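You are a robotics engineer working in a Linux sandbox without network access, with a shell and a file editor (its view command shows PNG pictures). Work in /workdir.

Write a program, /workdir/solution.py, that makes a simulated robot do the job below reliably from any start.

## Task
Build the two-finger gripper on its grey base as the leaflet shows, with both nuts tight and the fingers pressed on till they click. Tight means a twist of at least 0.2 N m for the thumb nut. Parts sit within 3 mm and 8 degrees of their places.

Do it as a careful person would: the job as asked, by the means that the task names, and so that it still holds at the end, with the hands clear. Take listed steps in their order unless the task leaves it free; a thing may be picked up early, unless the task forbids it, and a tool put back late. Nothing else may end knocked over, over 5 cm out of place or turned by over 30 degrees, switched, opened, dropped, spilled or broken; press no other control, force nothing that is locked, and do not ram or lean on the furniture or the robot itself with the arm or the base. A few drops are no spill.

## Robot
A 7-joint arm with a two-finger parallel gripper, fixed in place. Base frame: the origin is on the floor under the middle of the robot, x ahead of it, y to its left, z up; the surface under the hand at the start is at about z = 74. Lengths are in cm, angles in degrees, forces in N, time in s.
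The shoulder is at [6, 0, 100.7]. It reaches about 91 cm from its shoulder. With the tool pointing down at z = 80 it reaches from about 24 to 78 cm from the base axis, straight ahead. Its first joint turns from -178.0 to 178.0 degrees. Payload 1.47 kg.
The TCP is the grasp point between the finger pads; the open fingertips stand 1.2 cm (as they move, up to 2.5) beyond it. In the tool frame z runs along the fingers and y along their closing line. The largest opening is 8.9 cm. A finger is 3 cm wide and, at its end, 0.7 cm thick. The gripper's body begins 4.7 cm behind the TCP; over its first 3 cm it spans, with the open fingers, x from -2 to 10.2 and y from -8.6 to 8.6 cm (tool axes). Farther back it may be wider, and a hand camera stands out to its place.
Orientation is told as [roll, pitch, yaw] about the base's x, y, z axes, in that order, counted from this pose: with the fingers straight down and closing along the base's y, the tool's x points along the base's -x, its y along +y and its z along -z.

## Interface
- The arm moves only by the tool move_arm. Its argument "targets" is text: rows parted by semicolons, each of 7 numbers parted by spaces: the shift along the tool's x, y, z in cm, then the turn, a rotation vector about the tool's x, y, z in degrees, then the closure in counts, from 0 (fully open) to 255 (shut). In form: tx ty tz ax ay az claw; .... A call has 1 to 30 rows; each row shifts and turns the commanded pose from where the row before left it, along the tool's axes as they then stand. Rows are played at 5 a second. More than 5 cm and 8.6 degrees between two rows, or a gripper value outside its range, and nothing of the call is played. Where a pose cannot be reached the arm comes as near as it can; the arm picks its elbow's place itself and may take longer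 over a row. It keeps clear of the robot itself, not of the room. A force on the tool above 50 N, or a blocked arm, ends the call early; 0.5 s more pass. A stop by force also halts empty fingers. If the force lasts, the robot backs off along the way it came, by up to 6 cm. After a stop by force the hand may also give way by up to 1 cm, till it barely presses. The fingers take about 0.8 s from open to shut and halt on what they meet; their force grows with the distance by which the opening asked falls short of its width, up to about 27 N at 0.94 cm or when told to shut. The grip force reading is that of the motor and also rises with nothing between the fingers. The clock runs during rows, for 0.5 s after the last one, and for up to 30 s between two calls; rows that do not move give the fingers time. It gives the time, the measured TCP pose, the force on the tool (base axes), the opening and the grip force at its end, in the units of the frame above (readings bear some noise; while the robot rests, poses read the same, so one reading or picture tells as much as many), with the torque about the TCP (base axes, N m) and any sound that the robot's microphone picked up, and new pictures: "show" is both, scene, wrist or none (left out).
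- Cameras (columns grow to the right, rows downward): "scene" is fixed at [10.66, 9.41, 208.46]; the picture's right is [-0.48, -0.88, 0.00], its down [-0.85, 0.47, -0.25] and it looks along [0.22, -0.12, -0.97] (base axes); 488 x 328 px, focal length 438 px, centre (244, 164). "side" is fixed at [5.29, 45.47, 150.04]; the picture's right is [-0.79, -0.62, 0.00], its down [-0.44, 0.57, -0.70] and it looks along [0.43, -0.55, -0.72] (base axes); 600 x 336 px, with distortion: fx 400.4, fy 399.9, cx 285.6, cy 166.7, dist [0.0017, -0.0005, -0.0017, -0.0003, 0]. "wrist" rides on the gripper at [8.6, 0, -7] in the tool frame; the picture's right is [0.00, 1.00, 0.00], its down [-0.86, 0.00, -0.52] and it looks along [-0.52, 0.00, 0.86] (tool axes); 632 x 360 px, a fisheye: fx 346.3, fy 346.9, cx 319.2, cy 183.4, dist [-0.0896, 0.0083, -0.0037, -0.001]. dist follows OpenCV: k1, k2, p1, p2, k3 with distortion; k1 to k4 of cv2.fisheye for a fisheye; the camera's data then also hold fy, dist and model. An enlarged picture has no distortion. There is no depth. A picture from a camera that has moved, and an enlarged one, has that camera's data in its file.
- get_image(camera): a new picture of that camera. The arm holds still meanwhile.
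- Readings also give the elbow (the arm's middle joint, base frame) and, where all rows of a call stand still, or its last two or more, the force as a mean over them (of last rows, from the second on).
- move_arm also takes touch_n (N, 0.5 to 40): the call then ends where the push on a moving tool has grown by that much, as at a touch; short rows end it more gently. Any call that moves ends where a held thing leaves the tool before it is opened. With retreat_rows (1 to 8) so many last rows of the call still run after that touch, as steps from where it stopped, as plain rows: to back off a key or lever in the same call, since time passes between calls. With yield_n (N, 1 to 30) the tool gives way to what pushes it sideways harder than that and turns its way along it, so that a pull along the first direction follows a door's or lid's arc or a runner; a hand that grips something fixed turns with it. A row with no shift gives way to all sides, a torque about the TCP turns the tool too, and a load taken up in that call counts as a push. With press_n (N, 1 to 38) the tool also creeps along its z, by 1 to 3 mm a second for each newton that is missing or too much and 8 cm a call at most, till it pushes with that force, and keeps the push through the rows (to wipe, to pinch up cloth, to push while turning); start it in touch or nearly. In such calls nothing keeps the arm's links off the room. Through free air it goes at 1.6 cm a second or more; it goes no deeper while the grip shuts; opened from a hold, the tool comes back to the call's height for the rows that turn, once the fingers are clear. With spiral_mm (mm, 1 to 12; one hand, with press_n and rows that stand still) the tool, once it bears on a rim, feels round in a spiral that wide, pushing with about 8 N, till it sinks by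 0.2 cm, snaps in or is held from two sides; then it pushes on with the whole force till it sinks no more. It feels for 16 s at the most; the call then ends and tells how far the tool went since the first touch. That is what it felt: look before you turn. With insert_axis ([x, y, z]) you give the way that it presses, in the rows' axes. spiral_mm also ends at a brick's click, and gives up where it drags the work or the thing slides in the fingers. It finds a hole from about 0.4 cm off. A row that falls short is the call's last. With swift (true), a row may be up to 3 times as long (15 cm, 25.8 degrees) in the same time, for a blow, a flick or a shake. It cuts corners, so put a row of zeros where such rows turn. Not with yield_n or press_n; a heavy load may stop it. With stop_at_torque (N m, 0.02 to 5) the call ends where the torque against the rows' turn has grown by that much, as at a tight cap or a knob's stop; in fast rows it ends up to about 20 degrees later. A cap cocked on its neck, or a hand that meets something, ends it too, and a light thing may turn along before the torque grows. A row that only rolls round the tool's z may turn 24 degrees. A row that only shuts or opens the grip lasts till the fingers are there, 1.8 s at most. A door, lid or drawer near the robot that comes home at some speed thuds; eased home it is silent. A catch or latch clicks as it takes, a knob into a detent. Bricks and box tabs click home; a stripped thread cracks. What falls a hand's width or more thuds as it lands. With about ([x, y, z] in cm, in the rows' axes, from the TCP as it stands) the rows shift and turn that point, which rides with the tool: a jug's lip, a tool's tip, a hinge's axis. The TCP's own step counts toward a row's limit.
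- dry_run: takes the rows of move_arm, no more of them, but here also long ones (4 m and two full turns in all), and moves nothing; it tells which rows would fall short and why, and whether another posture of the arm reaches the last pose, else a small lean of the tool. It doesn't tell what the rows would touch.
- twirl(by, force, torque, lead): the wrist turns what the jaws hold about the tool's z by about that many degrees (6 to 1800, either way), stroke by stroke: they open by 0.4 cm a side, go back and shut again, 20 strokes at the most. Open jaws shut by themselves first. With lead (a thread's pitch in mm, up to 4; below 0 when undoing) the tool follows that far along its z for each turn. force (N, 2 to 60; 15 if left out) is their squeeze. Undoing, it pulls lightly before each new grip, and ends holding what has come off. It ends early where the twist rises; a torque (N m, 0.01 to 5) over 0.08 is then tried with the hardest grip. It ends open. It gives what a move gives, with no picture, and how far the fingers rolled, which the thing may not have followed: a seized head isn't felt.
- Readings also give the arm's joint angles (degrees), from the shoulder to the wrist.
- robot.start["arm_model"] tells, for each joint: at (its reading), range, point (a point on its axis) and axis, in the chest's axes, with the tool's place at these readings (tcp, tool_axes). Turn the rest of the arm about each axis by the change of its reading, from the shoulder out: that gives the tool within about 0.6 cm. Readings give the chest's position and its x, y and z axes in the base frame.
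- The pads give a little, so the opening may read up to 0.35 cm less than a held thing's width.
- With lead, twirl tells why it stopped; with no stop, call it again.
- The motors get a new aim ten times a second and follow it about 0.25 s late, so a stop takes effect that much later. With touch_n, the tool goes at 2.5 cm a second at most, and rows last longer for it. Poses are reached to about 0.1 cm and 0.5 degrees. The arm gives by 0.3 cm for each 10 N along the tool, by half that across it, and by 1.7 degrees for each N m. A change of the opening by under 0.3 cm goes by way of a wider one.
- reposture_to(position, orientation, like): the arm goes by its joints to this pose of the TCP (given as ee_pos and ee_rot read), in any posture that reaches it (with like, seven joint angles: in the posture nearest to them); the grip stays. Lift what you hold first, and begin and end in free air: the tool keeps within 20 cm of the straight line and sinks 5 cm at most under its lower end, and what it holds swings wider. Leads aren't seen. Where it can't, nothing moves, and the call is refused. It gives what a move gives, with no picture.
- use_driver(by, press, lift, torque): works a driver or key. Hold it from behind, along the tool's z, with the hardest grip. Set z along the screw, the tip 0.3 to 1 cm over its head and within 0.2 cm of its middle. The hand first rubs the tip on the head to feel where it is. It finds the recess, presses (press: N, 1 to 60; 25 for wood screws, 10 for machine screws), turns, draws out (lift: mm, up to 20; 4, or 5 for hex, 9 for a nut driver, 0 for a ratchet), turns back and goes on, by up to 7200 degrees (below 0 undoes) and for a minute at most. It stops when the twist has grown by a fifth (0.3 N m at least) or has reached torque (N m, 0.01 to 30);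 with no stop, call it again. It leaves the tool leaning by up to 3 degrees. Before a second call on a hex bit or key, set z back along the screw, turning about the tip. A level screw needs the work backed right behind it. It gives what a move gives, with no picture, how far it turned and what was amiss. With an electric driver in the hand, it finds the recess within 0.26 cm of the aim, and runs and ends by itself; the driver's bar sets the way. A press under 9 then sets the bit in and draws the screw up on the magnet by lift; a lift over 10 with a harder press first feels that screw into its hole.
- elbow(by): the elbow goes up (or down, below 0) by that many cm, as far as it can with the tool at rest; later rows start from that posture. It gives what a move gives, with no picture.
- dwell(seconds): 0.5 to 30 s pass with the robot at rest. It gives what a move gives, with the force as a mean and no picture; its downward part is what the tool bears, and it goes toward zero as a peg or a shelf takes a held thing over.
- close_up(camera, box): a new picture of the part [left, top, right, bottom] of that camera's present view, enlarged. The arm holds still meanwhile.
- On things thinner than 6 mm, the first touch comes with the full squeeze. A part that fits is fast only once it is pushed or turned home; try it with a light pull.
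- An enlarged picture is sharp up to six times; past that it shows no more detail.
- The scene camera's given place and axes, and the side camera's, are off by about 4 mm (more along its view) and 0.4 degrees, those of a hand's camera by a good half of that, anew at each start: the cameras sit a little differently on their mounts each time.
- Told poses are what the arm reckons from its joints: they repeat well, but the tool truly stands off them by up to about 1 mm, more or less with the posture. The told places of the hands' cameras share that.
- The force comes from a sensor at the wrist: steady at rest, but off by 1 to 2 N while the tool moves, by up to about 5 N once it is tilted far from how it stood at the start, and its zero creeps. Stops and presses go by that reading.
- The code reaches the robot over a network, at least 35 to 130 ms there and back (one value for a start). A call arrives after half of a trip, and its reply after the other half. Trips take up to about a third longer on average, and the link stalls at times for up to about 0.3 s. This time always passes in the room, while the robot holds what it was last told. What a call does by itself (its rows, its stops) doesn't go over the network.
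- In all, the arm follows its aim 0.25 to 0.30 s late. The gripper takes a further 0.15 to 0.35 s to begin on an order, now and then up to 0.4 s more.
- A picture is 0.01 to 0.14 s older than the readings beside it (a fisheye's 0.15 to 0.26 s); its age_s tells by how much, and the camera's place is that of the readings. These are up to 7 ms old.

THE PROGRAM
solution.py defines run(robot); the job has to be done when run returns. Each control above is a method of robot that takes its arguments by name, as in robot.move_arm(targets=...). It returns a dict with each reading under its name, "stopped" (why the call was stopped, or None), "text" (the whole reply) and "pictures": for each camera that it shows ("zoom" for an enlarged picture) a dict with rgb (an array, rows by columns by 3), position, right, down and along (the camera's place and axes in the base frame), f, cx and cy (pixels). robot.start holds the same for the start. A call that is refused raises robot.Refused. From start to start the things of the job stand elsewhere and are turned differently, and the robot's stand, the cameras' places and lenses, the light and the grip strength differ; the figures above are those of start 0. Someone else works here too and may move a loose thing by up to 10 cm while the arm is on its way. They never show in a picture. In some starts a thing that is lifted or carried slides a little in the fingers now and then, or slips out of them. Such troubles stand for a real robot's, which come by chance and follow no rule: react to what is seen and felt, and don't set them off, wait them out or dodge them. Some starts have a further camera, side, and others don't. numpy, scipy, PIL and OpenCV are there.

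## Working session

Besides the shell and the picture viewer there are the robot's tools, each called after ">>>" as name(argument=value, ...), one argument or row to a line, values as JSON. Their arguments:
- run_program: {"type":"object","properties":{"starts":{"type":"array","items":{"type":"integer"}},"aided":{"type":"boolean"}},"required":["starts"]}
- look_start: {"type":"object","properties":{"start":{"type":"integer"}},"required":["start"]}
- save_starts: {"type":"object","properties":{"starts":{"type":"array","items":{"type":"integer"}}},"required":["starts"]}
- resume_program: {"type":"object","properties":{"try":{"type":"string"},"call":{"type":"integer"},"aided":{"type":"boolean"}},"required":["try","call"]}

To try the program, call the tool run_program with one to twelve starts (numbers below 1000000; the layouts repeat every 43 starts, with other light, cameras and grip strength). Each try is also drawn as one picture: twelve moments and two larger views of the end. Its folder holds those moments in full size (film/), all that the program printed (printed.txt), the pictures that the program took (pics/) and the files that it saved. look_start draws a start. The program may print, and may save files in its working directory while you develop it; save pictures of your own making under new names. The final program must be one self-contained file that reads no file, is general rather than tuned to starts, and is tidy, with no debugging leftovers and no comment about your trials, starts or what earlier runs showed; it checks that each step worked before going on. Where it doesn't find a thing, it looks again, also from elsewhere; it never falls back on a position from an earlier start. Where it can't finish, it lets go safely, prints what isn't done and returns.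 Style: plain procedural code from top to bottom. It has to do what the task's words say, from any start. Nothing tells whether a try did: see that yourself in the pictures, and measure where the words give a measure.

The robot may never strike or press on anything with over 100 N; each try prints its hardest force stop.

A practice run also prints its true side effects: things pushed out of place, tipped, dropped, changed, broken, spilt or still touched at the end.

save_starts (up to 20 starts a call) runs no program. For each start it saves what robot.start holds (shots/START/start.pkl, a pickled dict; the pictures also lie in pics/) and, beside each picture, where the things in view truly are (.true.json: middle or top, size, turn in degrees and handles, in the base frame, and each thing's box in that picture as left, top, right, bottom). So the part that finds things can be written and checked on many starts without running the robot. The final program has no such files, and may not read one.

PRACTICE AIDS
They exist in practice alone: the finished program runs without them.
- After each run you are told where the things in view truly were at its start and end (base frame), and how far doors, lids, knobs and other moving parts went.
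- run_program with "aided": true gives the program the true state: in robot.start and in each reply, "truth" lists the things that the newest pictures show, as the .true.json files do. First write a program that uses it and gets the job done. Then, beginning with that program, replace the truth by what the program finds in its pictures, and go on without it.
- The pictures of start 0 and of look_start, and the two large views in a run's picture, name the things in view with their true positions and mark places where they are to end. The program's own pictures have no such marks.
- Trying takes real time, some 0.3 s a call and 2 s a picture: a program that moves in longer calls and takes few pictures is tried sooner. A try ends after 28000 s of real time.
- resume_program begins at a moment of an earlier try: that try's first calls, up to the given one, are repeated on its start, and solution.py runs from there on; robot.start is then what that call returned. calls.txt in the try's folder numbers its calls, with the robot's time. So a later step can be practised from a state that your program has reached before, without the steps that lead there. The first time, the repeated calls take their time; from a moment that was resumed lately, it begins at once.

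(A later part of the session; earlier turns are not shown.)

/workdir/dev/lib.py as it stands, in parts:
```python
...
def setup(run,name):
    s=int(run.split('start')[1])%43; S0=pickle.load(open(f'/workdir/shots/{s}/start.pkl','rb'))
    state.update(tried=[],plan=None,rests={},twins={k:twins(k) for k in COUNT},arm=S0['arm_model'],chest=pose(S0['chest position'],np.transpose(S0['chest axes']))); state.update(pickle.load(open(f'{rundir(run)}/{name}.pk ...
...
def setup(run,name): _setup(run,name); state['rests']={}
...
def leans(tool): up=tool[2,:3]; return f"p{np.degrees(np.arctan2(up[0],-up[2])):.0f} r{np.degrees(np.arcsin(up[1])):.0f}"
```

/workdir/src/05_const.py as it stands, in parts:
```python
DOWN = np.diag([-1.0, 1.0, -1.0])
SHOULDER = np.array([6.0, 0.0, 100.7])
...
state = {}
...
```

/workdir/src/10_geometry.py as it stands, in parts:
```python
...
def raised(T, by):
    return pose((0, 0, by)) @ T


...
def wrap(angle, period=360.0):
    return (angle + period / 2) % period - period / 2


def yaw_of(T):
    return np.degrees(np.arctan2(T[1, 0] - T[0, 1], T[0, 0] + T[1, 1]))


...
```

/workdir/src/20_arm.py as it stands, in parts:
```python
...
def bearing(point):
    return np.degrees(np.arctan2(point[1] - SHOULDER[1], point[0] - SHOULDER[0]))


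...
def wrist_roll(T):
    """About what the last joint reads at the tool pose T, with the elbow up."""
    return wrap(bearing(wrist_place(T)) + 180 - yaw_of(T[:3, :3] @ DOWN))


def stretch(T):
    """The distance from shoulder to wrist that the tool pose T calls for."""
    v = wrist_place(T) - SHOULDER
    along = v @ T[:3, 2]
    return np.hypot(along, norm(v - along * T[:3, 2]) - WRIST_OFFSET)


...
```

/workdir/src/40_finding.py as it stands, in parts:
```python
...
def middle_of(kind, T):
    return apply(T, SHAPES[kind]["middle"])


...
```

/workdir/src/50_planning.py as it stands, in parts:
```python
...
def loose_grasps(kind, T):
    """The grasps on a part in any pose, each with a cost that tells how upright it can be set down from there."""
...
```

```bash
cd /workdir; cat build.sh dev/hooks.py dev/x7.py dev/lib.py dev/ev.sh dev/lg.sh dev/show.py dev/ed.py; ls runs | tail -20
```

```text
#!/bin/bash
# build.sh            -> final ; build.sh dev [extra.py] -> with hooks
cd /workdir; cat src/*.py > solution.py
if [ "$1" = dev ]; then cat dev/hooks.py >> solution.py; shift; for f in "$@"; do cat dev/$f >> solution.py; done; fi
python -m py_compile solution.py && wc -l solution.py
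# ---- dev hooks
import pickle,time,re
TMAX=[3600]; _n=[0]; _log=open('log.txt','a',buffering=1); _calls=[0]; _t=[0]
def L(*a): print(f'[{_calls[0]} t{_t[0]:.0f}]',*a,file=_log)
def P6(T): return ' '.join(f'{v:.2f}' for v in T[:3,3])+' | '+' '.join(f'{v:.1f}' for v in rotvec(T))
def leans(tool): up=tool[2,:3]; return f"p{np.degrees(np.arctan2(up[0],-up[2])):.0f} r{np.degrees(np.arcsin(up[1])):.0f}"
def dump(name='state'): pickle.dump({k:v for k,v in state.items() if k not in('robot','lens')},open(name+'.pkl','wb'))
class Spy:
    def __init__(s,r): s.r=r; s.start=r.start; s.Refused=r.Refused
    def __getattr__(s,name):
        def f(**k):
            _calls[0]+=1
            if _t[0]>TMAX[0]: raise SystemExit('dev time limit')
            try: r=getattr(s.r,name)(**k)
            except s.r.Refused as e: L('REFUSED',name,e); raise
            _t[0]=r.get('t',_t[0]); _truth[0]=r.get('truth') or _truth[0]
            if name not in('close_up','get_image'):
                extra=[l.split('; the commanded')[0].replace('the force on the tool changed by as much as was asked','touch') for l in r['text'].split('\n') if l and not re.match(r'(t|ee_pos|ee_rot|wrist_force|ft_torque|width|grip_force|joint angles|elbow|chest position|chest axes|mean force|truth|joints allow.*):',l)]
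                o={a:b for a,b in k.items() if a not in('targets','position','orientation','like')}
                loc=' '.join(f'{v:.2f}' for v in apply(inv(state['base']),r['ee_pos'])) if 'base' in state else r['ee_pos']
                q=r['joint angles']
                L('  .',name[:4],k['targets'].count(';')+1 if 'targets' in k else '',o or '',loc,'F',r.get('mean force',r['wrist_force']),'M',r['ft_torque'],'w',r['width'],'g',r['grip_force'],f'q3 {q[2]:.0f} q7 {q[6]:.0f}',' / '.join(extra)[:400])
            return r
        return f
_mv=make_view
def make_view(picture,tool,width):
    v=_mv(picture,tool,width); _n[0]+=1; v['n']=_n[0]
    pickle.dump(dict(picture,rgb=cv2.imencode('.png',picture['rgb'])[1],tool=tool,width=width,correction=state['correction'],tag=state.get('tag'),st={k:state.get(k) for k in('base','built','loose','held')}),open(f'v{_n[0]:03d}.pkl','wb'))
    return v
_fit=fit; _quiet=[0]; _fits=open('fits.pkl','ab',buffering=0)
def fit(kind,T,views,spread,others=(),axes=np.eye(3)):
    r=_fit(kind,T,views,spread,others,axes)
    if not _quiet[0]:
        d=(middle_of(kind,r[0])-middle_of(kind,T))@axes; a=rotvec(r[0]@inv(T))@axes
        L('   fit',kind,'v',views[0]['n'],f'{r[1]:.2f}',d.round(2),a.round(1))
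        pickle.dump((views[0]['n'],kind,T,r[0],r[1],spread,others,axes),_fits)
    return r
_search=search
def search(kind,views,rest,centre,extent,count):
    _quiet[0]+=1; r=_search(kind,views,rest,centre,extent,count); _quiet[0]-=1
    if len(views)>1 and r and extent and r[0][0]>.3: L('   search',kind,f'tilt {tilt_of(rest):.0f}',len(views),'views',[round(float(s),2) for s,T in r[:4]],apply(inv(state['base']),middle_of(kind,r[0][1])).round(1))
    if len(views)==1 and r:
        L('   search',kind,'v',views[0]['n'],[round(float(s),2) for s,T in r[:4]],(middle_of(kind,r[0][1])-centre).round(2))
        pickle.dump((views[0]['n'],kind,r[0][1],r[0][1],r[0][0],None,(),None),_fits)
    return r
_travel=travel
def travel(goal,detours=2):
    if detours<2: L('   detour',detours)
    return _travel(goal,detours)
_kind=['']; _truth=[[]]
_N={'gear motor':'motor','gear case':'case','brass pinion':'pinion','slotted cover':'cover','spacer tube':'spacer','guide roller':'roller','toothed slide':'slide','finger sleeve':'sleeve','thumb nut':'nut','gripper finger':'finger'}
def tr(kind):
    for t in _truth[0]:
        if _N.get(t['name'])==kind: L('TRUTH',kind,apply(inv(state['base']),t['centre']).round(2),'yaw',round(wrap(t['yaw']-yaw_of(state['base'])),1),'tilt',t['tilt'],t['foot_top_z'])
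def traced(name):
    g=globals()[name]
    def f(*a,**k):
        state['tag']=name
        L(name,*[x for x in a if isinstance(x,(str,int,float))]); q=name=='hunt'; _quiet[0]+=q; r=g(*a,**k); _quiet[0]-=q
        if name=='plan_grasp': L('   ->',P6(inv(state['base'])@r['tool']@pose(rotation=DOWN)),r['width'],np.round(r['centre'],1),r['final'],f"{leans(r['tool'])} stretch {stretch(r['tool']):.1f} danger {danger(danger_maps(),r['tool'],hand_points(r['opening'])):.0f}")
        if name=='plan_put_down': L('   ->',P6(inv(state['base'])@r[0]@pose(rotation=DOWN)),f"{leans(r[0])} part tilt {tilt_of(r[0]@state['held'][1]):.0f} -> {tilt_of(r[1]):.0f} danger {danger(danger_maps(),r[0],hand_points(state['width']+1)):.0f}")
        if name in('examine','hunt'): L('   ->',name,f'{r[0]:.2f}',*(() if r[1] is None else (apply(inv(state['base']),middle_of(a[0],r[1])).round(1),f'tilt {tilt_of(r[1]):.0f}',f'v{_n[0]}'))); r[1] is None or [pickle.dump((_n[0]-i,a[0],r[1],r[1],r[0],None,assembly(),None),_fits) for i in range(3)]
        if name=='strange_spots': L('   ->',[apply(inv(state['base']),p)[:2].round().tolist() for p in r])
        if name=='inspect_seat': L('   ->',None if r is None else P6(r))
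        if name=='final_check':
            for k in 'cover nut finger sleeve'.split(): tr(k)
        if name in('survey','build_in','tighten'): dump(f'state{_calls[0]}')
        if name in('build_in','tighten','find_again'): tr(_kind[0])
        if name=='take': _kind[0]=a[0]
        return r
    globals()[name]=f
for _k in 'find_base calibrate survey take plan_grasp put_down line_up insert build_in tighten find_again press_home plan_put_down inspect_seat take_up_play confirm final_check reach_for examine hunt strange_spots'.split(): traced(_k)
_Trouble=Trouble
class Trouble(_Trouble):
    def __init__(s,m):
        L('TROUBLE',m); super().__init__(m); dump(f'trouble{_calls[0]}')
        if 'base' in state: tr(_kind[0])

def resume(robot,f):
    robot=Spy(robot); state.update(pickle.load(open(f,'rb'))); state['robot']=robot; state.setdefault('rests',{}); state.setdefault('tight',set()); state.setdefault('tried',[]); state['twins']={k:twins(k) for k in COUNT}; state['rests']={}; state.setdefault('plan',None)
    state['lens']=robot.get_image(camera='wrist')['pictures']['wrist']
    return robot

_run=run
def run(robot):
    import resource
    _run(Spy(robot)); L('END rss',resource.getrusage(0).ru_maxrss//1000,'cpu',round(time.process_time()))
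# drop parts over the assembly on purpose
import os
_rg=[None]; _dropped={}
_line_up=line_up
def line_up(number,yaw):
    kind=state['held'][0]
    if _rg[0] is None: _rg[0]=np.random.default_rng(int(abs(state['base'][0,3])*1000)+SEED)
    rg=_rg[0]; key=(kind,count_built(kind))
    if key in _dropped or rg.random()>PDROP.get(kind,.3):
        _dropped[key]=1; return _line_up(number,yaw)
    _dropped[key]=1
    seat=state['base']@seat_pose(kind,number)@flat(0,0,0,yaw)
    hover=raised(seat,table_level()+SEATS[kind][3]+.6-seat[2,3])@inv(state['held'][1])
    u=rg.random()
    if u<.12: fly(hover); go(hover,step=1.0,touch_n=6); how='hover'
    elif u<.4: fly(pose(np.r_[rg.normal(0,2,2),0])@hover); how='aloft'
    else:
        p=(state['tool'][:3,3]+hover[:3,3])/2; p[2]=table_level(); how='way'
        fly(pose(p,facing(bearing(p)+180+rg.uniform(-80,80),rg.uniform(25,55))))
    L('DROP',kind,how,apply(inv(state['base']),middle_of(kind,held_pose())).round(1))
    set_opening(state['width']+.8); play([[0]*6]*5)
    state.update({"last place": middle_of(kind, held_pose()), "held": None})
    raise Trouble(f'dropped {kind}')
SEED=1; PDROP=dict(spacer=.25,motor=.3,case=.15,roller=.3,pinion=.5,slide=.35,cover=.3,nut=.4,finger=.5,sleeve=.4)
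import pickle,time,sys,glob,json,os
for _f in sorted(glob.glob('/workdir/src/*.py')): exec(compile(open(_f).read(),_f,'exec'))
SHAPES=globals().get('SHAPES') or make_shapes()
state.update(correction=np.eye(4))
def load(n,run='005_start0'): return pickle.load(open(f'/workdir/runs/{run}/{n}.pkl','rb'))
def mont(ims,W=1600):
    rows=[];cur=[]
    for im in ims:
        if cur and sum(i.shape[1] for i in cur)+im.shape[1]>W: rows.append(cur);cur=[]
        cur.append(im)
    rows.append(cur); out=[]
    for r in rows:
        H=max(i.shape[0] for i in r); o=np.zeros((H,W,3),np.uint8); x=0
        for i in r: o[:i.shape[0],x:x+i.shape[1]]=i; x+=i.shape[1]
        out.append(o)
    return np.vstack(out)
def draw(im,view,kind,T,others=(),col=(255,0,255),k=1):
    for u in edge_points(view,SHAPES[kind],T,others)[0]:
        cv2.circle(im,tuple(np.round(((u+.5)*k-.5)*16).astype(int)),10,col,-1,cv2.LINE_AA,4)
    return im
def bgr(p,k=1,gain=1): return cv2.convertScaleAbs(cv2.resize(p['rgb'][...,::-1],None,fx=k,fy=k,interpolation=cv2.INTER_CUBIC),alpha=gain)
PAL=np.array([(60,130,60),(200,200,200),(0,190,230),(0,0,220),(220,60,0),(0,0,0)],np.uint8)
def loadv(run,n):
    d=glob.glob(f'/workdir/runs/{run}*')[0] if not os.path.isdir(str(run)) else run
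    p=pickle.load(open(f'{d}/v{n:03d}.pkl','rb')); p['rgb']=cv2.imdecode(p['rgb'],1); state['correction']=p['correction']
    v=make_view(p,p['tool'],p['width']); v['rgb']=p['rgb']; v['tool']=p['tool']; v['width']=p['width']; v['tag']=p['tag']; return v
NAMES={'gear motor':'motor','gear case':'case','brass pinion':'pinion','slotted cover':'cover','spacer tube':'spacer','guide roller':'roller','toothed slide':'slide','finger sleeve':'sleeve','thumb nut':'nut','gripper finger':'finger'}
def rundir(r): return glob.glob(f'/workdir/runs/{r}')[0]
def tagged(run,tag):
    out=[]
    for f in sorted(glob.glob(f'{rundir(run)}/v*.pkl')):
        if pickle.load(open(f,'rb'))['tag']==tag: out.append(loadv(rundir(run),int(f[-7:-4])))
    return out
def setup(run,name):
    s=int(run.split('start')[1])%43; S0=pickle.load(open(f'/workdir/shots/{s}/start.pkl','rb'))
    state.update(tried=[],plan=None,rests={},twins={k:twins(k) for k in COUNT},arm=S0['arm_model'],chest=pose(S0['chest position'],np.transpose(S0['chest axes']))); state.update(pickle.load(open(f'{rundir(run)}/{name}.pkl','rb')))
_setup=setup
def setup(run,name): _setup(run,name); state['rests']={}
def first_state(run): return min(glob.glob(rundir(run)+'/state*.pkl'),key=lambda f:int(f.split('state')[-1][:-4])).split('/')[-1][:-4]
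def leans(tool): up=tool[2,:3]; return f"p{np.degrees(np.arctan2(up[0],-up[2])):.0f} r{np.degrees(np.arcsin(up[1])):.0f}"
#!/bin/bash
# ev.sh run : events only
grep -v '   \. \|   fit \|plan_grasp\|reach_for\|\] confirm\|\] insert\|\] hunt\|\] strange\|\] examine\|plan_put_down\|take_up_play\|\] build_in\|press_home\|search .* v [0-9]' /workdir/runs/$1/log.txt | sed 's/  */ /g; s/ \[7[0-9.]*, [0-9.]*\]$//; s/ t[0-9]*\]/]/' | uniq | cut -c1-${W:-130}
#!/bin/bash
# lg.sh run : compact log
grep -v 'plan_grasp\|move 1 ' /workdir/runs/$1/log.txt | sed 's/ q3.*q7 [-0-9]*//; s/ M \[[^]]*\]//; s/{.touch_n.: \([0-9.]*\)}/T\1/; s/  */ /g' | cut -c1-${W:-150}
# show.py run v1 v2 ... : overlays of the last fit of each kind in these views
exec(open('/workdir/dev/lib.py').read())
d=rundir(sys.argv[1]); fits=[]
with open(d+'/fits.pkl','rb') as f:
    while True:
        try: fits.append(pickle.load(f))
        except EOFError: break
ims=[]; S=int(os.environ.get('S',632))
for n in map(int,sys.argv[2:]):
    v=loadv(d,n); im=bgr(v,gain=min(2.2,115/np.median(v['rgb'][...,1]))); last={f[1]:f for f in fits if f[0]==n}
    if not os.environ.get('RAW'):
      for (k,f),col in zip(last.items(),[(255,0,255),(0,255,255),(255,255,0),(0,0,255)]*3): draw(im,v,k,f[3],f[6],col)
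    cv2.putText(im,f"{n} "+' '.join(f'{k} {f[4]:.2f}' for k,f in last.items()),(5,20),0,.6,(255,255,255),1)
    ims.append(cv2.resize(im,(S,S),interpolation=cv2.INTER_AREA))
cv2.imwrite('/tmp/a.png',mont(ims,S*min(len(ims),1900//S)))
def sub(f,a,b,n=1):
    f='/workdir/'+f; s=open(f).read(); assert s.count(a)>=1,(f,a); open(f,'w').write(s.replace(a,b) if n==0 else s.replace(a,b,n))
def between(f,a,b,new):
    f='/workdir/'+f; s=open(f).read(); i=s.index(a); j=s.index(b,i) if b else len(s); open(f,'w').write(s[:i]+new+s[j:])
027_start0
027_start12
027_start14
027_start16
027_start18
027_start19
027_start3
027_start6
028_start43
028_start46
028_start52
028_start55
028_start57
028_start61
029_start43
029_start46
029_start52
029_start55
029_start57
029_start61
```

```bash
cd /workdir; cat dev/mock.py; cat dev/t9.py
```

```text
# smoke test of the control flow: perfect kinematic robot, stubbed vision, random failures.  mock.py SEED PFAIL [file]
import sys,os,pickle,glob,time
os.makedirs('/tmp/mock',exist_ok=True); os.chdir('/tmp/mock')
SRC=open(sys.argv[3] if len(sys.argv)>3 else '/workdir/solution.py').read(); main,_,hooks=SRC.partition('# ---- dev hooks')
exec(compile(main,'solution.py','exec'))
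rg=np.random.default_rng(int(sys.argv[1])); PF=float(sys.argv[2]); d=sorted(glob.glob('/workdir/runs/027_start*'))[int(sys.argv[1])%8]
S0=pickle.load(open(f"/workdir/shots/{int(d.split('start')[1])%43}/start.pkl",'rb')); st0=pickle.load(open(min(glob.glob(d+'/state*.pkl'),key=lambda f:int(f.split('state')[-1][:-4])),'rb'))
PIC=pickle.load(open(d+'/v012.pkl','rb')); PIC['rgb']=cv2.imdecode(PIC['rgb'],1); lost=[]; W=[None]
class Robot:
    start=S0
    class Refused(Exception): pass
    def __init__(s): s.T=pose(S0['ee_pos'],Rotation.from_euler('xyz',S0['ee_rot'],degrees=True).as_matrix()@DOWN); s.q=S0['joint angles']; s.w=OPEN; s.t=0
    def reply(s,stopped=None):
        s.t+=2; return {'t':s.t,'ee_pos':s.T[:3,3].round(2).tolist(),'ee_rot':Rotation.from_matrix(s.T[:3,:3]@DOWN).as_euler('xyz',degrees=True).tolist(),'joint angles':list(s.q),'width':s.w,'ft_torque':[0,0,0],'wrist_force':[0,0,0],'grip_force':0,'stopped':stopped,'text':'','heard':'snap' if rg.random()>PF else ''}
    def move_arm(s,targets,**o):
        rows=[list(map(float,r.split())) for r in targets.split(';')]; assert 1<=len(rows)<=30
        for r in rows: assert norm(r[:3])<=5 and (norm(r[3:6])<=8.6 or norm(r[3:5])==0 and abs(r[5])<=24) and 0<=r[6]<=255,r; s.T=s.T@pose(r[:3],turn(*r[3:6]))
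        ask=max(0,OPEN-.035*r[6]); s.w=ask if W[0] is None or ask>W[0] else W[0]-.1
        return s.reply('stop' if 'stop_at_torque' in o and rg.random()<.5 or 'touch_n' in o and rg.random()<PF/3 else None)
    def reposture_to(s,position,orientation,like):
        if rg.random()<PF/5: raise s.Refused('no')
        s.T=pose(position,Rotation.from_euler('xyz',orientation,degrees=True).as_matrix()@DOWN); s.q=like
        if state['held'] and rg.random()<PF: s.w=0; W[0]=None
        return s.reply()
    def twirl(s,**k): return s.reply()
    def close_up(s,camera,box): return {'pictures':{'zoom':PIC},'text':''}
_V=[None]; _mk=make_view
def make_view(p,t,w): _V[0]=_V[0] or _mk(p,t,w); return dict(_V[0])
def fit(kind,T,views,spread,others=(),axes=None): return T,(0.0 if not views else .8 if rg.random()>PF else .1)
def find_base(): return st0['base']
def calibrate(): pass
def survey(): state.update(loose=st0['loose'],ground=st0['ground'],table=st0['table'],correction=st0['correction']); state['last place']=st0['base'][:3,3]; overview()
def search(kind,views,rest,centre,extent,count):
    if rg.random()<3*PF: return []
    T=flat(0,0,0,rg.uniform(0,360))@rest; T=pose(np.r_[(centre-middle_of(kind,T))[:2],0])@T
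    if extent==1.5 and CUR[0] is not None: T=CUR[0]
    return [(rg.uniform(.6,.9),T)]
CUR=[None]; _lc=look_closely
def look_closely(kind,T): CUR[0]=T; return _lc(kind,T)
_ss=strange_spots
def strange_spots(kind,views): _ss(kind,views); return [free_spots(state['base'][:3,3],6)[rg.integers(40)][1]] if rg.random()<.8 else []
def evolve(kind,views,places,floor): return [pose(places[0],Rotation.random(random_state=1).as_matrix())]
_rf=reach_for
def reach_for(kind,T,grasp): W[0]=grasp['width']; _rf(kind,T,grasp)
if hooks: exec(compile(hooks,'hooks','exec')); TMAX[0]=1e9
t0=time.time(); R=Robot(); run(R); print('built',len(state['built']),'calls',R.t//2,round(time.time()-t0),'s')
# offline: righting sequences for random fallen parts in real layouts
exec(open('/workdir/dev/lib.py').read())
rg=np.random.default_rng(int(sys.argv[1])); runs=[os.path.basename(d) for d in sorted(glob.glob('/workdir/runs/027_start*'))]
kinds=sys.argv[2].split(',') if len(sys.argv)>2 else list(COUNT)
for kind in kinds:
  for ri in range(1,len(SIDES[kind])+1):
    run=runs[rg.integers(len(runs))]; setup(run,first_state(run)); state.update(built={},held=None)
    order=list(SEATS); state['loose']=[t for t in state['loose'] if order.index(t[0])>order.index(kind)]
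    H=height_map(); rest=table_rests(kind)[ri]
    while True:
        p=apply(state['base'],(rg.uniform(-22,22),rg.uniform(-16,9),0))
        T=flat(*p[:2],0,rg.uniform(0,360))@rest
        if pixel_values(H,to_cells(apply(T,SHAPES[kind]['points']))).max()==0: break
    state['loose'].append((kind,T)); out=f"{run[4:]} {kind} rest{ri} tilt {tilt_of(T):.0f} at {apply(inv(state['base']),p)[:2].round()}:"; t0=time.time()
    for step in range(6):
        th=next_thing(kind); state['loose']=[o for o in state['loose'] if o is not th]
        c,g=best_grasp(*th,danger_maps())
        if g is None: out+=' NONE'; break
        out+=f"\n     {th[0]} c{c:.0f} w{g['width']} {leans(g['tool'])} d{danger(danger_maps(),g['tool'],hand_points(g['opening'])):.0f}"
        if g['final'] and th[0]==kind: out+=' FINAL'; break
        state.update(tool=g['tool'],width=g['width'],held=(th[0],in_hand(*th,g['tool'],g['centre'],g['across'])))
        t,T2=plan_put_down(); low=apply(t@state['held'][1],SHAPES[th[0]]['starts'])[:,2].min()-table_level()
        out+=f" -> {leans(t)} d{danger(danger_maps(),t,hand_points(g['width']+1)):.0f} fall {low:.2f} tilt {tilt_of(t@state['held'][1]):.0f}->{tilt_of(T2):.0f} at {apply(inv(state['base']),T2[:3,3])[:2].round()}"
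        state['held']=None; state['loose'].append((th[0],T2))
    print(out.replace('\n     ',' | '),f'[{time.time()-t0:.0f}s]',flush=True)
```

```bash
cd /workdir; dev/ev.sh 029_start46 | grep -n "DROP sleeve" ; dev/ev.sh 029_start46 | tail -60 | cut -c1-150
```

```text
235:[728] DROP sleeve hover [-1.8 -0. 15. ]
[660] TRUTH finger [-1.96 0.84 10.19] yaw -0.1 tilt 4 [80.9, 87.4]
[660] TRUTH finger [ 1.74 -0.87 10.09] yaw 179.9 tilt 0 [81.0, 87.2]
[661] find_again finger
[671] -> []
[671] inspect_seat finger 0
[680] -> -1.81 0.95 7.05 | 3.4 -2.3 0.1
[680] TRUTH finger [-1.96 0.84 10.19] yaw -0.1 tilt 4 [80.9, 87.4]
[680] TRUTH finger [ 1.74 -0.87 10.09] yaw 179.9 tilt 0 [81.0, 87.2]
[680] take finger
[680] -> -1.84 -0.27 11.38 | 3.4 -2.3 0.1 1.61 [ 0. -1. 1.8] True p-2 r3 stretch 35.8 danger 39
[683] -> -1.93 -0.28 11.45 | 3.5 -2.6 -0.1 1.61 [ 0. -1. 1.8] True p-3 r3 stretch 35.7 danger 35
[687] line_up 0 0
[700] TRUTH finger [-1.93 1.02 10.09] yaw 2.0 tilt 0 [81.0, 87.2]
[700] TRUTH finger [ 1.77 -0.78 10.09] yaw -180.0 tilt 0 [81.0, 87.2]
[700] take sleeve
[700] -> -11.64 -7.09 3.41 | 0.0 0.0 32.3 2.3 [0. 0. 0.8] True p0 r0 stretch 28.2 danger 0
[703] -> -11.37 -8.93 3.35 | 0.0 0.0 29.8 2.3 [0. 0. 0.8] True p0 r0 stretch 26.4 danger 0
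[707] line_up 1 180
[718] TRUTH sleeve [ 3.93 -9.5 1.19] yaw 21.9 tilt 0
[718] TRUTH sleeve [ 1.63 0.1 12.39] yaw 179.9 tilt 0 [85.2, 87.6]
[718] take sleeve
[718] -> 3.96 -9.65 3.41 | 0.0 0.0 111.9 1.5 [0. 0. 0.8] True p0 r0 stretch 29.4 danger 0
[721] -> 3.97 -9.72 3.39 | 0.0 0.0 112.1 1.5 [0. 0. 0.8] True p0 r0 stretch 29.3 danger 0
[728] DROP sleeve hover [-1.8 -0. 15. ]
[730] TROUBLE dropped sleeve
[730] TRUTH sleeve [-1.77 -0.29 13.89] yaw -178.1 tilt 21 [86.3, 89.5]
[730] TRUTH sleeve [ 1.63 0.1 12.39] yaw 179.9 tilt 0 [85.2, 87.6]
[731] find_again sleeve
[741] -> []
[741] inspect_seat sleeve 0
[750] -> None
[759] -> hunt 0.23 [ 1.8 -0. 12.4] tilt 88 v163
[759] -> examine 0.17 [ 1.8 -0. 12.4] tilt 88 v163
[783] -> [[-42.0, 1.0]]
[789] detour 1
[790] detour 1
[790] detour 0
[791] detour 0
[794] -> hunt 0.28 [-42.5 1.6 1.3] tilt 102 v174
[794] -> examine 0.22 [-42.5 1.6 1.3] tilt 102 v174
[794] inspect_seat sleeve 0
[803] -> None
[812] -> hunt 0.11 [ 1.8 2.5 12.5] tilt 80 v180
[812] -> examine 0.05 [ 1.8 2.5 12.5] tilt 80 v180
[836] -> [[-42.0, 1.0]]
[842] detour 1
[843] detour 1
[843] detour 0
[844] detour 0
[847] -> hunt 0.27 [-41.9 1.2 1.5] tilt 59 v191
[847] -> examine 0.21 [-41.9 1.2 1.5] tilt 59 v191
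[847] inspect_seat sleeve 0
[856] -> None
[865] -> hunt 0.11 [ 1.8 0. 12.3] tilt 94 v197
[865] -> examine 0.05 [ 1.8 0. 12.3] tilt 94 v197
[865] search sleeve tilt 0 8 views [0.39, 0.38, 0.26, 0.19] [-41.6 5.2 0.8]
[865] TROUBLE a sleeve is nowhere to be seen
[865] TRUTH sleeve [-1.77 -0.29 13.89] yaw -178.1 tilt 21 [86.3, 89.5]
[865] TRUTH sleeve [ 1.63 0.1 12.39] yaw 179.9 tilt 0 [85.2, 87.6]
[866] END rss 453 cpu 166
```

```bash
cd /workdir/dev; S=474 python show.py 029_start46 158 159 160 161 162 163 179 180
```

```text
(no output)
```

View /tmp/a.png

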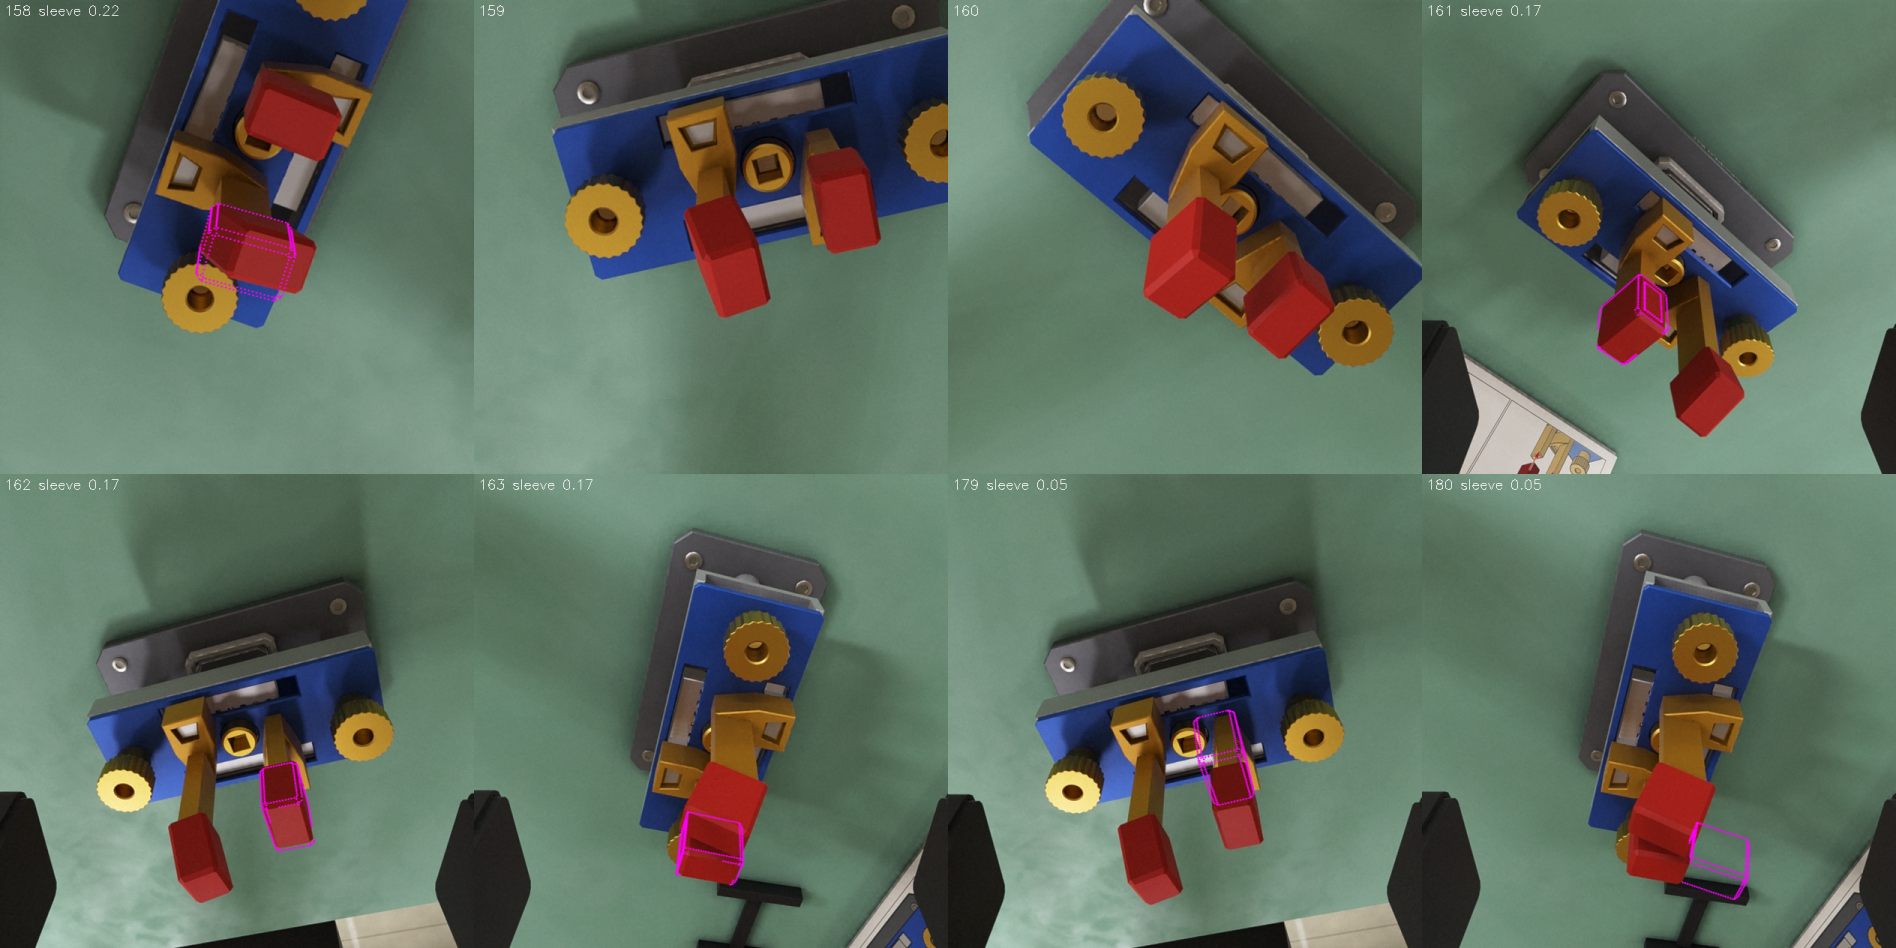

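```bash
cd /workdir; dev/ev.sh 029_start52 | grep -v detour | awk '/DROP finger/{f=1} f' | head -50 | cut -c1-150; ls runs/029_start52/*.pkl | grep -v '/v' | tr '\n' ' ' | sed 's#runs/029_start52/##g'
```

```text
[603] DROP finger way [ 4.8 1.2 14.1]
[605] TROUBLE dropped finger
[605] TRUTH finger [14.41 11.57 3.11] yaw 143.7 tilt 0
[605] TRUTH finger [ 1.85 16.6 1.01] yaw 61.7 tilt 113
[606] find_again finger
[616] -> [[3.0, 17.0]]
[627] search finger tilt 113 3 views [0.71, 0.21, 0.11, 0.06] [ 1.9 16.6 1.1]
[627] -> hunt 0.72 [ 1.9 16.6 1.1] tilt 113 v124
[627] -> examine 0.71 [ 1.9 16.6 1.1] tilt 113 v124
[627] TRUTH finger [14.41 11.57 3.11] yaw 143.7 tilt 0
[627] TRUTH finger [ 1.85 16.6 1.01] yaw 61.7 tilt 113
[627] take finger
[627] -> 14.52 11.57 4.73 | 33.0 16.6 -123.2 0.8 [ 0. -0.6 1.8] False p30 r0 stretch 61.5 danger 0
[631] -> 14.57 11.63 4.88 | 33.0 16.6 -123.0 0.8 [ 0. -0.6 1.8] False p30 r0 stretch 61.6 danger 0
[635] put_down
[635] -> 14.98 -7.38 4.71 | 21.4 24.6 -80.0 p30 r-0 part tilt 0 -> 0 danger 0
[641] take finger
[641] -> 14.87 -6.57 4.39 | -0.0 -0.0 -172.1 1.61 [ 0. -1. 1.8] True p0 r0 stretch 55.0 danger 0
[644] -> 14.99 -6.56 4.37 | -0.0 -0.0 -172.0 1.61 [ 0. -1. 1.8] True p0 r0 stretch 55.1 danger 0
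[648] line_up 1 0
[664] TRUTH finger [ 1.82 -0.89 10.11] yaw -178.5 tilt 0 [81.0, 87.2]
[664] TRUTH finger [ 1.84 16.65 1.01] yaw 61.5 tilt 113
[664] take finger
[664] TROUBLE the finger is out of reach
[664] TRUTH finger [ 1.82 -0.89 10.11] yaw -178.5 tilt 0 [81.0, 87.2]
[664] TRUTH finger [ 1.84 16.65 1.01] yaw 61.5 tilt 113
[665] find_again finger
[669] -> [[3.0, 16.0], [23.0, 36.0]]
[680] search finger tilt 113 3 views [0.51, 0.19, 0.11, 0.08] [ 2. 16.7 0.8]
[680] -> hunt 0.57 [ 1.9 16.7 0.8] tilt 111 v137
[680] -> examine 0.51 [ 1.9 16.7 0.8] tilt 111 v137
[680] -> examine 0.00
[704] -> [[3.0, 17.0]]
[715] search finger tilt 113 3 views [0.72, 0.2, 0.08, 0.07] [ 1.9 16.6 1. ]
[715] -> hunt 0.73 [ 1.9 16.6 1. ] tilt 112 v148
[715] -> examine 0.72 [ 1.9 16.6 1. ] tilt 113 v148
[715] TRUTH finger [ 1.82 -0.89 10.11] yaw -178.5 tilt 0 [81.0, 87.2]
[715] TRUTH finger [ 1.84 16.65 1.01] yaw 61.5 tilt 113
[715] take finger
[715] TROUBLE the finger is out of reach
[715] TRUTH finger [ 1.82 -0.89 10.11] yaw -178.5 tilt 0 [81.0, 87.2]
[715] TRUTH finger [ 1.84 16.65 1.01] yaw 61.5 tilt 113
[716] find_again finger
[720] -> [[3.0, 16.0], [23.0, 36.0]]
[731] search finger tilt 113 3 views [0.65, 0.19, 0.18, 0.09] [ 1.9 16.6 1. ]
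[731] -> hunt 0.66 [ 1.9 16.6 1. ] tilt 112 v152
[731] -> examine 0.65 [ 1.9 16.6 1. ] tilt 113 v152
[731] TRUTH finger [ 1.82 -0.89 10.11] yaw -178.5 tilt 0 [81.0, 87.2]
[731] TRUTH finger [ 1.84 16.65 1.01] yaw 61.5 tilt 113
[731] take finger
fits.pkl state102.pkl state205.pkl state221.pkl state250.pkl state269.pkl state288.pkl state304.pkl state361.pkl state435.pkl state450.pkl state51.pkl state514.pkl state529.pkl state594.pkl state664.pkl trouble141.pkl trouble316.pkl trouble389.pkl trouble605.pkl trouble63.pkl trouble664.pkl trouble715.pkl trouble731.pkl trouble747.pkl trouble763.pkl trouble779.pkl trouble795.pkl trouble811.pkl trouble827.pkl trouble843.pkl trouble859.pkl trouble875.pkl trouble891.pkl trouble907.pkl trouble923.pkl trouble939.pkl trouble955.pkl trouble971.pkl trouble987.pkl trouble988.pkl 
```

```bash
cd /workdir; for s in 43 46 52 55 57 61; do echo == $s; grep TROUBLE runs/029_start$s/log.txt | grep -v dropped | sed 's/ t[0-9]*\]/]/' | head -14 | tr '\n' ';'; echo; done
```

```text
== 43
[688] TROUBLE the sleeve is no longer where it was;
== 46
[66] TROUBLE the arm doesn't get there;[160] TROUBLE the case is no longer where it was;[865] TROUBLE a sleeve is nowhere to be seen;
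== 52
[664] TROUBLE the finger is out of reach;[715] TROUBLE the finger is out of reach;[731] TROUBLE the finger is out of reach;[747] TROUBLE the finger is out of reach;[763] TROUBLE the finger is out of reach;[779] TROUBLE the finger is out of reach;[795] TROUBLE the finger is out of reach;[811] TROUBLE the finger is out of reach;[827] TROUBLE the finger is out of reach;[843] TROUBLE the finger is out of reach;[859] TROUBLE the finger is out of reach;[875] TROUBLE the finger is out of reach;[891] TROUBLE the finger is out of reach;[907] TROUBLE the finger is out of reach;
== 55
[231] TROUBLE the arm doesn't get there;[324] TROUBLE the nut is no longer where it was;[367] TROUBLE the nut doesn't go in;[396] TROUBLE the nut doesn't go in;[425] TROUBLE the nut doesn't go in;[454] TROUBLE the nut doesn't go in;[483] TROUBLE the nut doesn't go in;[512] TROUBLE the nut doesn't go in;[541] TROUBLE the nut doesn't go in;[570] TROUBLE the nut doesn't go in;[599] TROUBLE the nut doesn't go in;[628] TROUBLE the nut doesn't go in;[634] TROUBLE a nut can't be built in;
== 57
[163] TROUBLE the roller has slipped out of the fingers;[421] TROUBLE the roller is no longer where it was;[613] TROUBLE the fingers don't close properly on the roller;[695] TROUBLE the fingers don't close properly on the roller;[730] TROUBLE the fingers meet something on the way to the roller;[915] TROUBLE the fingers don't close properly on the roller;[938] TROUBLE the roller is no longer where it was;[974] TROUBLE the roller is no longer where it was;[1009] TROUBLE the roller is no longer where it was;[1046] TROUBLE the roller is no longer where it was;[1081] TROUBLE the roller is no longer where it was;[1125] TROUBLE the fingers don't close properly on the roller;[1168] TROUBLE the roller is no longer where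 it was;[1211] TROUBLE the roller is no longer where it was;
== 61
[88] TROUBLE the motor is no longer where it was;[318] TROUBLE the slide is no longer where it was;[478] TROUBLE the fingers meet something on the way to the nut;[503] TROUBLE the fingers meet something on the way to the nut;[627] TROUBLE the arm doesn't get there;
```

```bash
cd /workdir/dev; cat > /tmp/t.py <<'E'
exec(open('/workdir/dev/lib.py').read())
setup('029_start52','state664')
th=[t for t in state['loose'] if t[0]=='finger'][0]; state['loose']=[t for t in state['loose'] if t is not th]
k,T=th; print(T.round(2), bearing(middle_of(k,T)), norm((middle_of(k,T)-SHOULDER)[:2]))
opts=list(loose_grasps(k,T)); print(len(opts))
opts.sort(key=lambda o:stretch(raised(o[1]['tool'],2)))
for c,g in opts[:25]: print(f"{c:.0f} w{g['width']} {leans(g['tool'])} stretch {stretch(raised(g['tool'],2)):.1f} roll {wrist_roll(g['tool']):.0f} aside {wrap(yaw_of(g['tool'][:3,:3]@DOWN)-bearing(T[:3,3])-180):.0f}")
E
python /tmp/t.py; S=474 python show.py 029_start52 122 123 124
```

```text
[[ 0.96  0.11 -0.27 71.19]
 [ 0.29 -0.37  0.88 47.99]
 [ 0.   -0.92 -0.39 76.25]
 [ 0.    0.    0.    1.  ]] 38.25130521348123 81.9484876960475
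395
244 w1.91 p45 r0 stretch 69.3 roll -84 aside 71
228 w1.91 p45 r0 stretch 69.3 roll -84 aside 71
226 w1.91 p45 r0 stretch 69.3 roll -84 aside 71
234 w1.91 p45 r0 stretch 69.3 roll -84 aside 71
271 w1.91 p60 r0 stretch 69.4 roll -87 aside 71
255 w1.91 p45 r0 stretch 69.4 roll -83 aside 71
223 w1.91 p45 r0 stretch 69.4 roll -84 aside 71
264 w1.91 p60 r0 stretch 69.4 roll -87 aside 71
222 w1.91 p45 r0 stretch 69.4 roll -84 aside 71
228 w1.91 p45 r0 stretch 69.4 roll -83 aside 71
249 w1.91 p60 r0 stretch 69.4 roll -87 aside 71
221 w1.91 p45 r0 stretch 69.4 roll -83 aside 71
221 w1.91 p45 r0 stretch 69.5 roll -83 aside 71
245 w1.91 p60 r0 stretch 69.5 roll -86 aside 71
264 w1.91 p60 r0 stretch 69.5 roll -87 aside 71
245 w1.91 p60 r0 stretch 69.5 roll -87 aside 71
228 w1.91 p45 r0 stretch 69.5 roll -83 aside 71
265 w0.8 p60 r0 stretch 69.5 roll -85 aside 71
244 w1.91 p60 r0 stretch 69.5 roll -87 aside 71
246 w1.91 p60 r0 stretch 69.5 roll -86 aside 71
242 w1.91 p60 r0 stretch 69.5 roll -87 aside 71
221 w1.91 p45 r0 stretch 69.5 roll -83 aside 71
241 w1.91 p60 r0 stretch 69.5 roll -87 aside 71
221 w1.91 p45 r0 stretch 69.5 roll -83 aside 71
268 w1.91 p60 r0 stretch 69.5 roll -85 aside 71
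```

View /tmp/a.png

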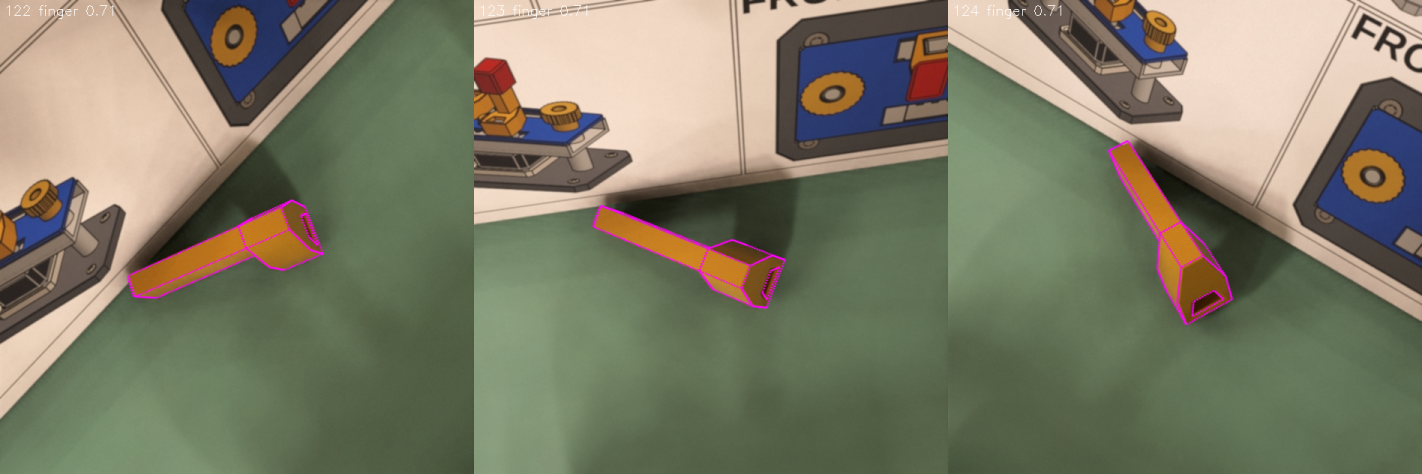

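```bash
cd /workdir; for d in runs/020_* runs/025_* runs/027_* runs/029_*; do echo -n "$(basename $d): "; grep -h TROUBLE $d/log.txt | grep -i 'slip' | sed 's/.*TROUBLE the //; s/ has slipped.*//' | tr '\n' ' '; echo -n " | moved: "; grep -h TROUBLE $d/log.txt | grep -c 'no longer'; done
```

```text
020_start0:  | moved: 0
020_start1: slide nut  | moved: 0
020_start2:  | moved: 0
020_start4:  | moved: 0
020_start5: case  | moved: 0
020_start6:  | moved: 0
020_start7:  | moved: 0
020_start8: motor slide  | moved: 0
025_start10:  | moved: 0
025_start11: roller  | moved: 0
025_start13:  | moved: 0
025_start15: slide sleeve sleeve  | moved: 1
025_start16:  | moved: 0
025_start17: case  | moved: 1
025_start2:  | moved: 0
025_start9:  | moved: 0
027_start0:  | moved: 0
027_start12: roller  | moved: 0
027_start14:  | moved: 1
027_start16:  | moved: 0
027_start18: spacer spacer  | moved: 2
027_start19: slide  | moved: 0
027_start3:  | moved: 0
027_start6:  | moved: 0
029_start43:  | moved: 1
029_start46:  | moved: 1
029_start52:  | moved: 0
029_start55:  | moved: 1
029_start57: roller  | moved: 10
029_start61:  | moved: 2
```

```bash
cd /workdir; W=170 dev/lg.sh 029_start46 | grep -B12 -A6 "TROUBLE the arm doesn't" | grep -v TRUTH; echo ======; W=170 dev/lg.sh 029_start55 | grep -B10 -A3 "TROUBLE the arm doesn't"| grep -v TRUTH; echo =====;  W=170 dev/lg.sh 029_start61 | grep -B10 -A3 "TROUBLE the arm doesn't"| grep -v TRUTH
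```

```text
[58 t87] . repo 8.49 -16.90 12.54 F [0.1, -0.2, 0.8] w 8.89 g 0.2 
[59 t89] . move 2 8.50 -16.90 12.54 F [0.12, 0.04, 0.35] w 2.89 g 0.1 
[60 t89] search spacer v 20 [0.81, 0.09] [ 0.02 -0.04 -0.03]
[60 t89] -> 8.56 -16.91 4.53 | -0.0 -0.0 -164.9 1.6 [0. 0. 2.] True p0 r0 stretch 25.6 danger 0
[60 t89] reach_for spacer
[61 t92] . move 8 T6 8.59 -16.93 7.15 F [0.08, 0.04, 0.18] w 2.89 g 0.1 
[62 t96] . move 12 T5 8.59 -16.89 4.50 F [0.09, 0.11, 0.35] w 2.89 g 0.1 
[63 t96] fit spacer v 21 0.78 [ 0.01 -0.03 0.01] [-0.5 -0.5 -1.8]
[64 t97] . move 2 8.60 -16.88 4.51 F [0.02, 0.18, 0.31] w 1.61 g 25.3 
[64 t97] build_in
[65 t99] . move 8 8.60 -16.93 14.48 F [-0.14, 0.28, 0.21] w 1.61 g 24.9 
[66 t99] REFUSED reposture_to it found no way there; nothing moved
[66 t99] TROUBLE the arm doesn't get there
[67 t101] . move 3 8.60 -16.94 14.47 F [0.08, 0.05, 0.0] w 1.61 g 24.6 
[67 t101] put_down
[67 t101] plan_put_down
[67 t101] -> 22.54 -14.97 4.53 | 0.0 0.0 -141.0 p0 r-0 part tilt 0 -> 0 danger 0
======
[225 t418] search slide v 60 [0.76, 0.76, 0.18, 0.06] [ 0. 0.05 -0.01]
[225 t418] -> 25.74 6.39 4.48 | 0.0 0.0 -55.3 0.81 [-1.1 0.2 1.9] True p0 r0 stretch 51.7 danger 0
[225 t418] reach_for slide
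[226 t421] . move 8 T6 25.71 6.40 6.74 F [-0.02, -0.06, -0.13] w 2.16 g 0.0 
[227 t424] . move 10 T5 25.70 6.40 4.44 F [-0.19, 0.0, -0.07] w 2.16 g 0.2 
[228 t424] fit slide v 61 0.71 [-0.01 -0. -0.01] [-0.3 -0.1 0. ]
[229 t426] . move 2 25.69 6.40 4.45 F [-0.08, 0.15, -0.29] w 0.81 g 27.8 
[229 t426] build_in
[230 t428] . move 7 25.77 6.37 14.35 F [-0.37, -0.19, -0.74] w 0.81 g 27.9 
[231 t428] REFUSED reposture_to it found no way there; nothing moved
[231 t428] TROUBLE the arm doesn't get there
[232 t429] . move 3 25.77 6.37 14.38 F [-0.17, -0.01, -0.96] w 0.81 g 28.2 
=====
[623 t1199] fit nut v 147 0.82 [ 0.04 -0.02 0.07] [ 0.1 -0. -0.4]
[624 t1201] . move 2 23.96 -22.54 2.88 F [-0.82, 0.14, 0.89] w 2.56 g 27.5 
[624 t1201] put_down
[624 t1201] plan_put_down
[624 t1201] -> 21.74 -15.88 2.78 | 58.2 26.6 -120.0 p52 r0 part tilt 6 -> 0 danger 0
[625 t1204] . move 8 23.99 -22.62 14.12 F [-0.96, 0.33, 0.09] w 2.56 g 28.2 
[625 t1204] detour 1
[626 t1205] . repo 22.82 -19.26 17.06 F [-0.1, -0.5, -0.4] w 2.56 g 27.9 
[626 t1205] detour 1
[627 t1205] REFUSED reposture_to it found no way there; nothing moved
[627 t1205] TROUBLE the arm doesn't get there
[628 t1207] . move 3 22.83 -19.27 17.04 F [-0.06, -0.54, -0.37] w 2.56 g 28.3 
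```

```bash
cd /workdir; grep -B1 -A0 -n "reposture" runs/029_start46/calls.txt | sed -n 1,3p; for x in "46 66" "55 231" "61 627"; do set -- $x; awk -v n=$2 '$1+0>=n-1 && $1+0<=n+1' runs/029_start$1/calls.txt | cut -c1-330; done; grep -c REFUSED runs/02[5-9]*/log.txt | grep -v ':0'
```

```text
1:1 3.6 s reposture_to
--
3-3 4.5 s close_up
65 99.4 s move_arm
66 100.7 s move_arm
67 103.0 s reposture_to
230 427.9 s move_arm
231 429.3 s move_arm
232 431.3 s reposture_to
626 1205.3 s reposture_to
627 1206.6 s move_arm
628 1209.9 s reposture_to
runs/025_start15/log.txt:1
runs/029_start46/log.txt:1
runs/029_start55/log.txt:1
runs/029_start61/log.txt:1
```

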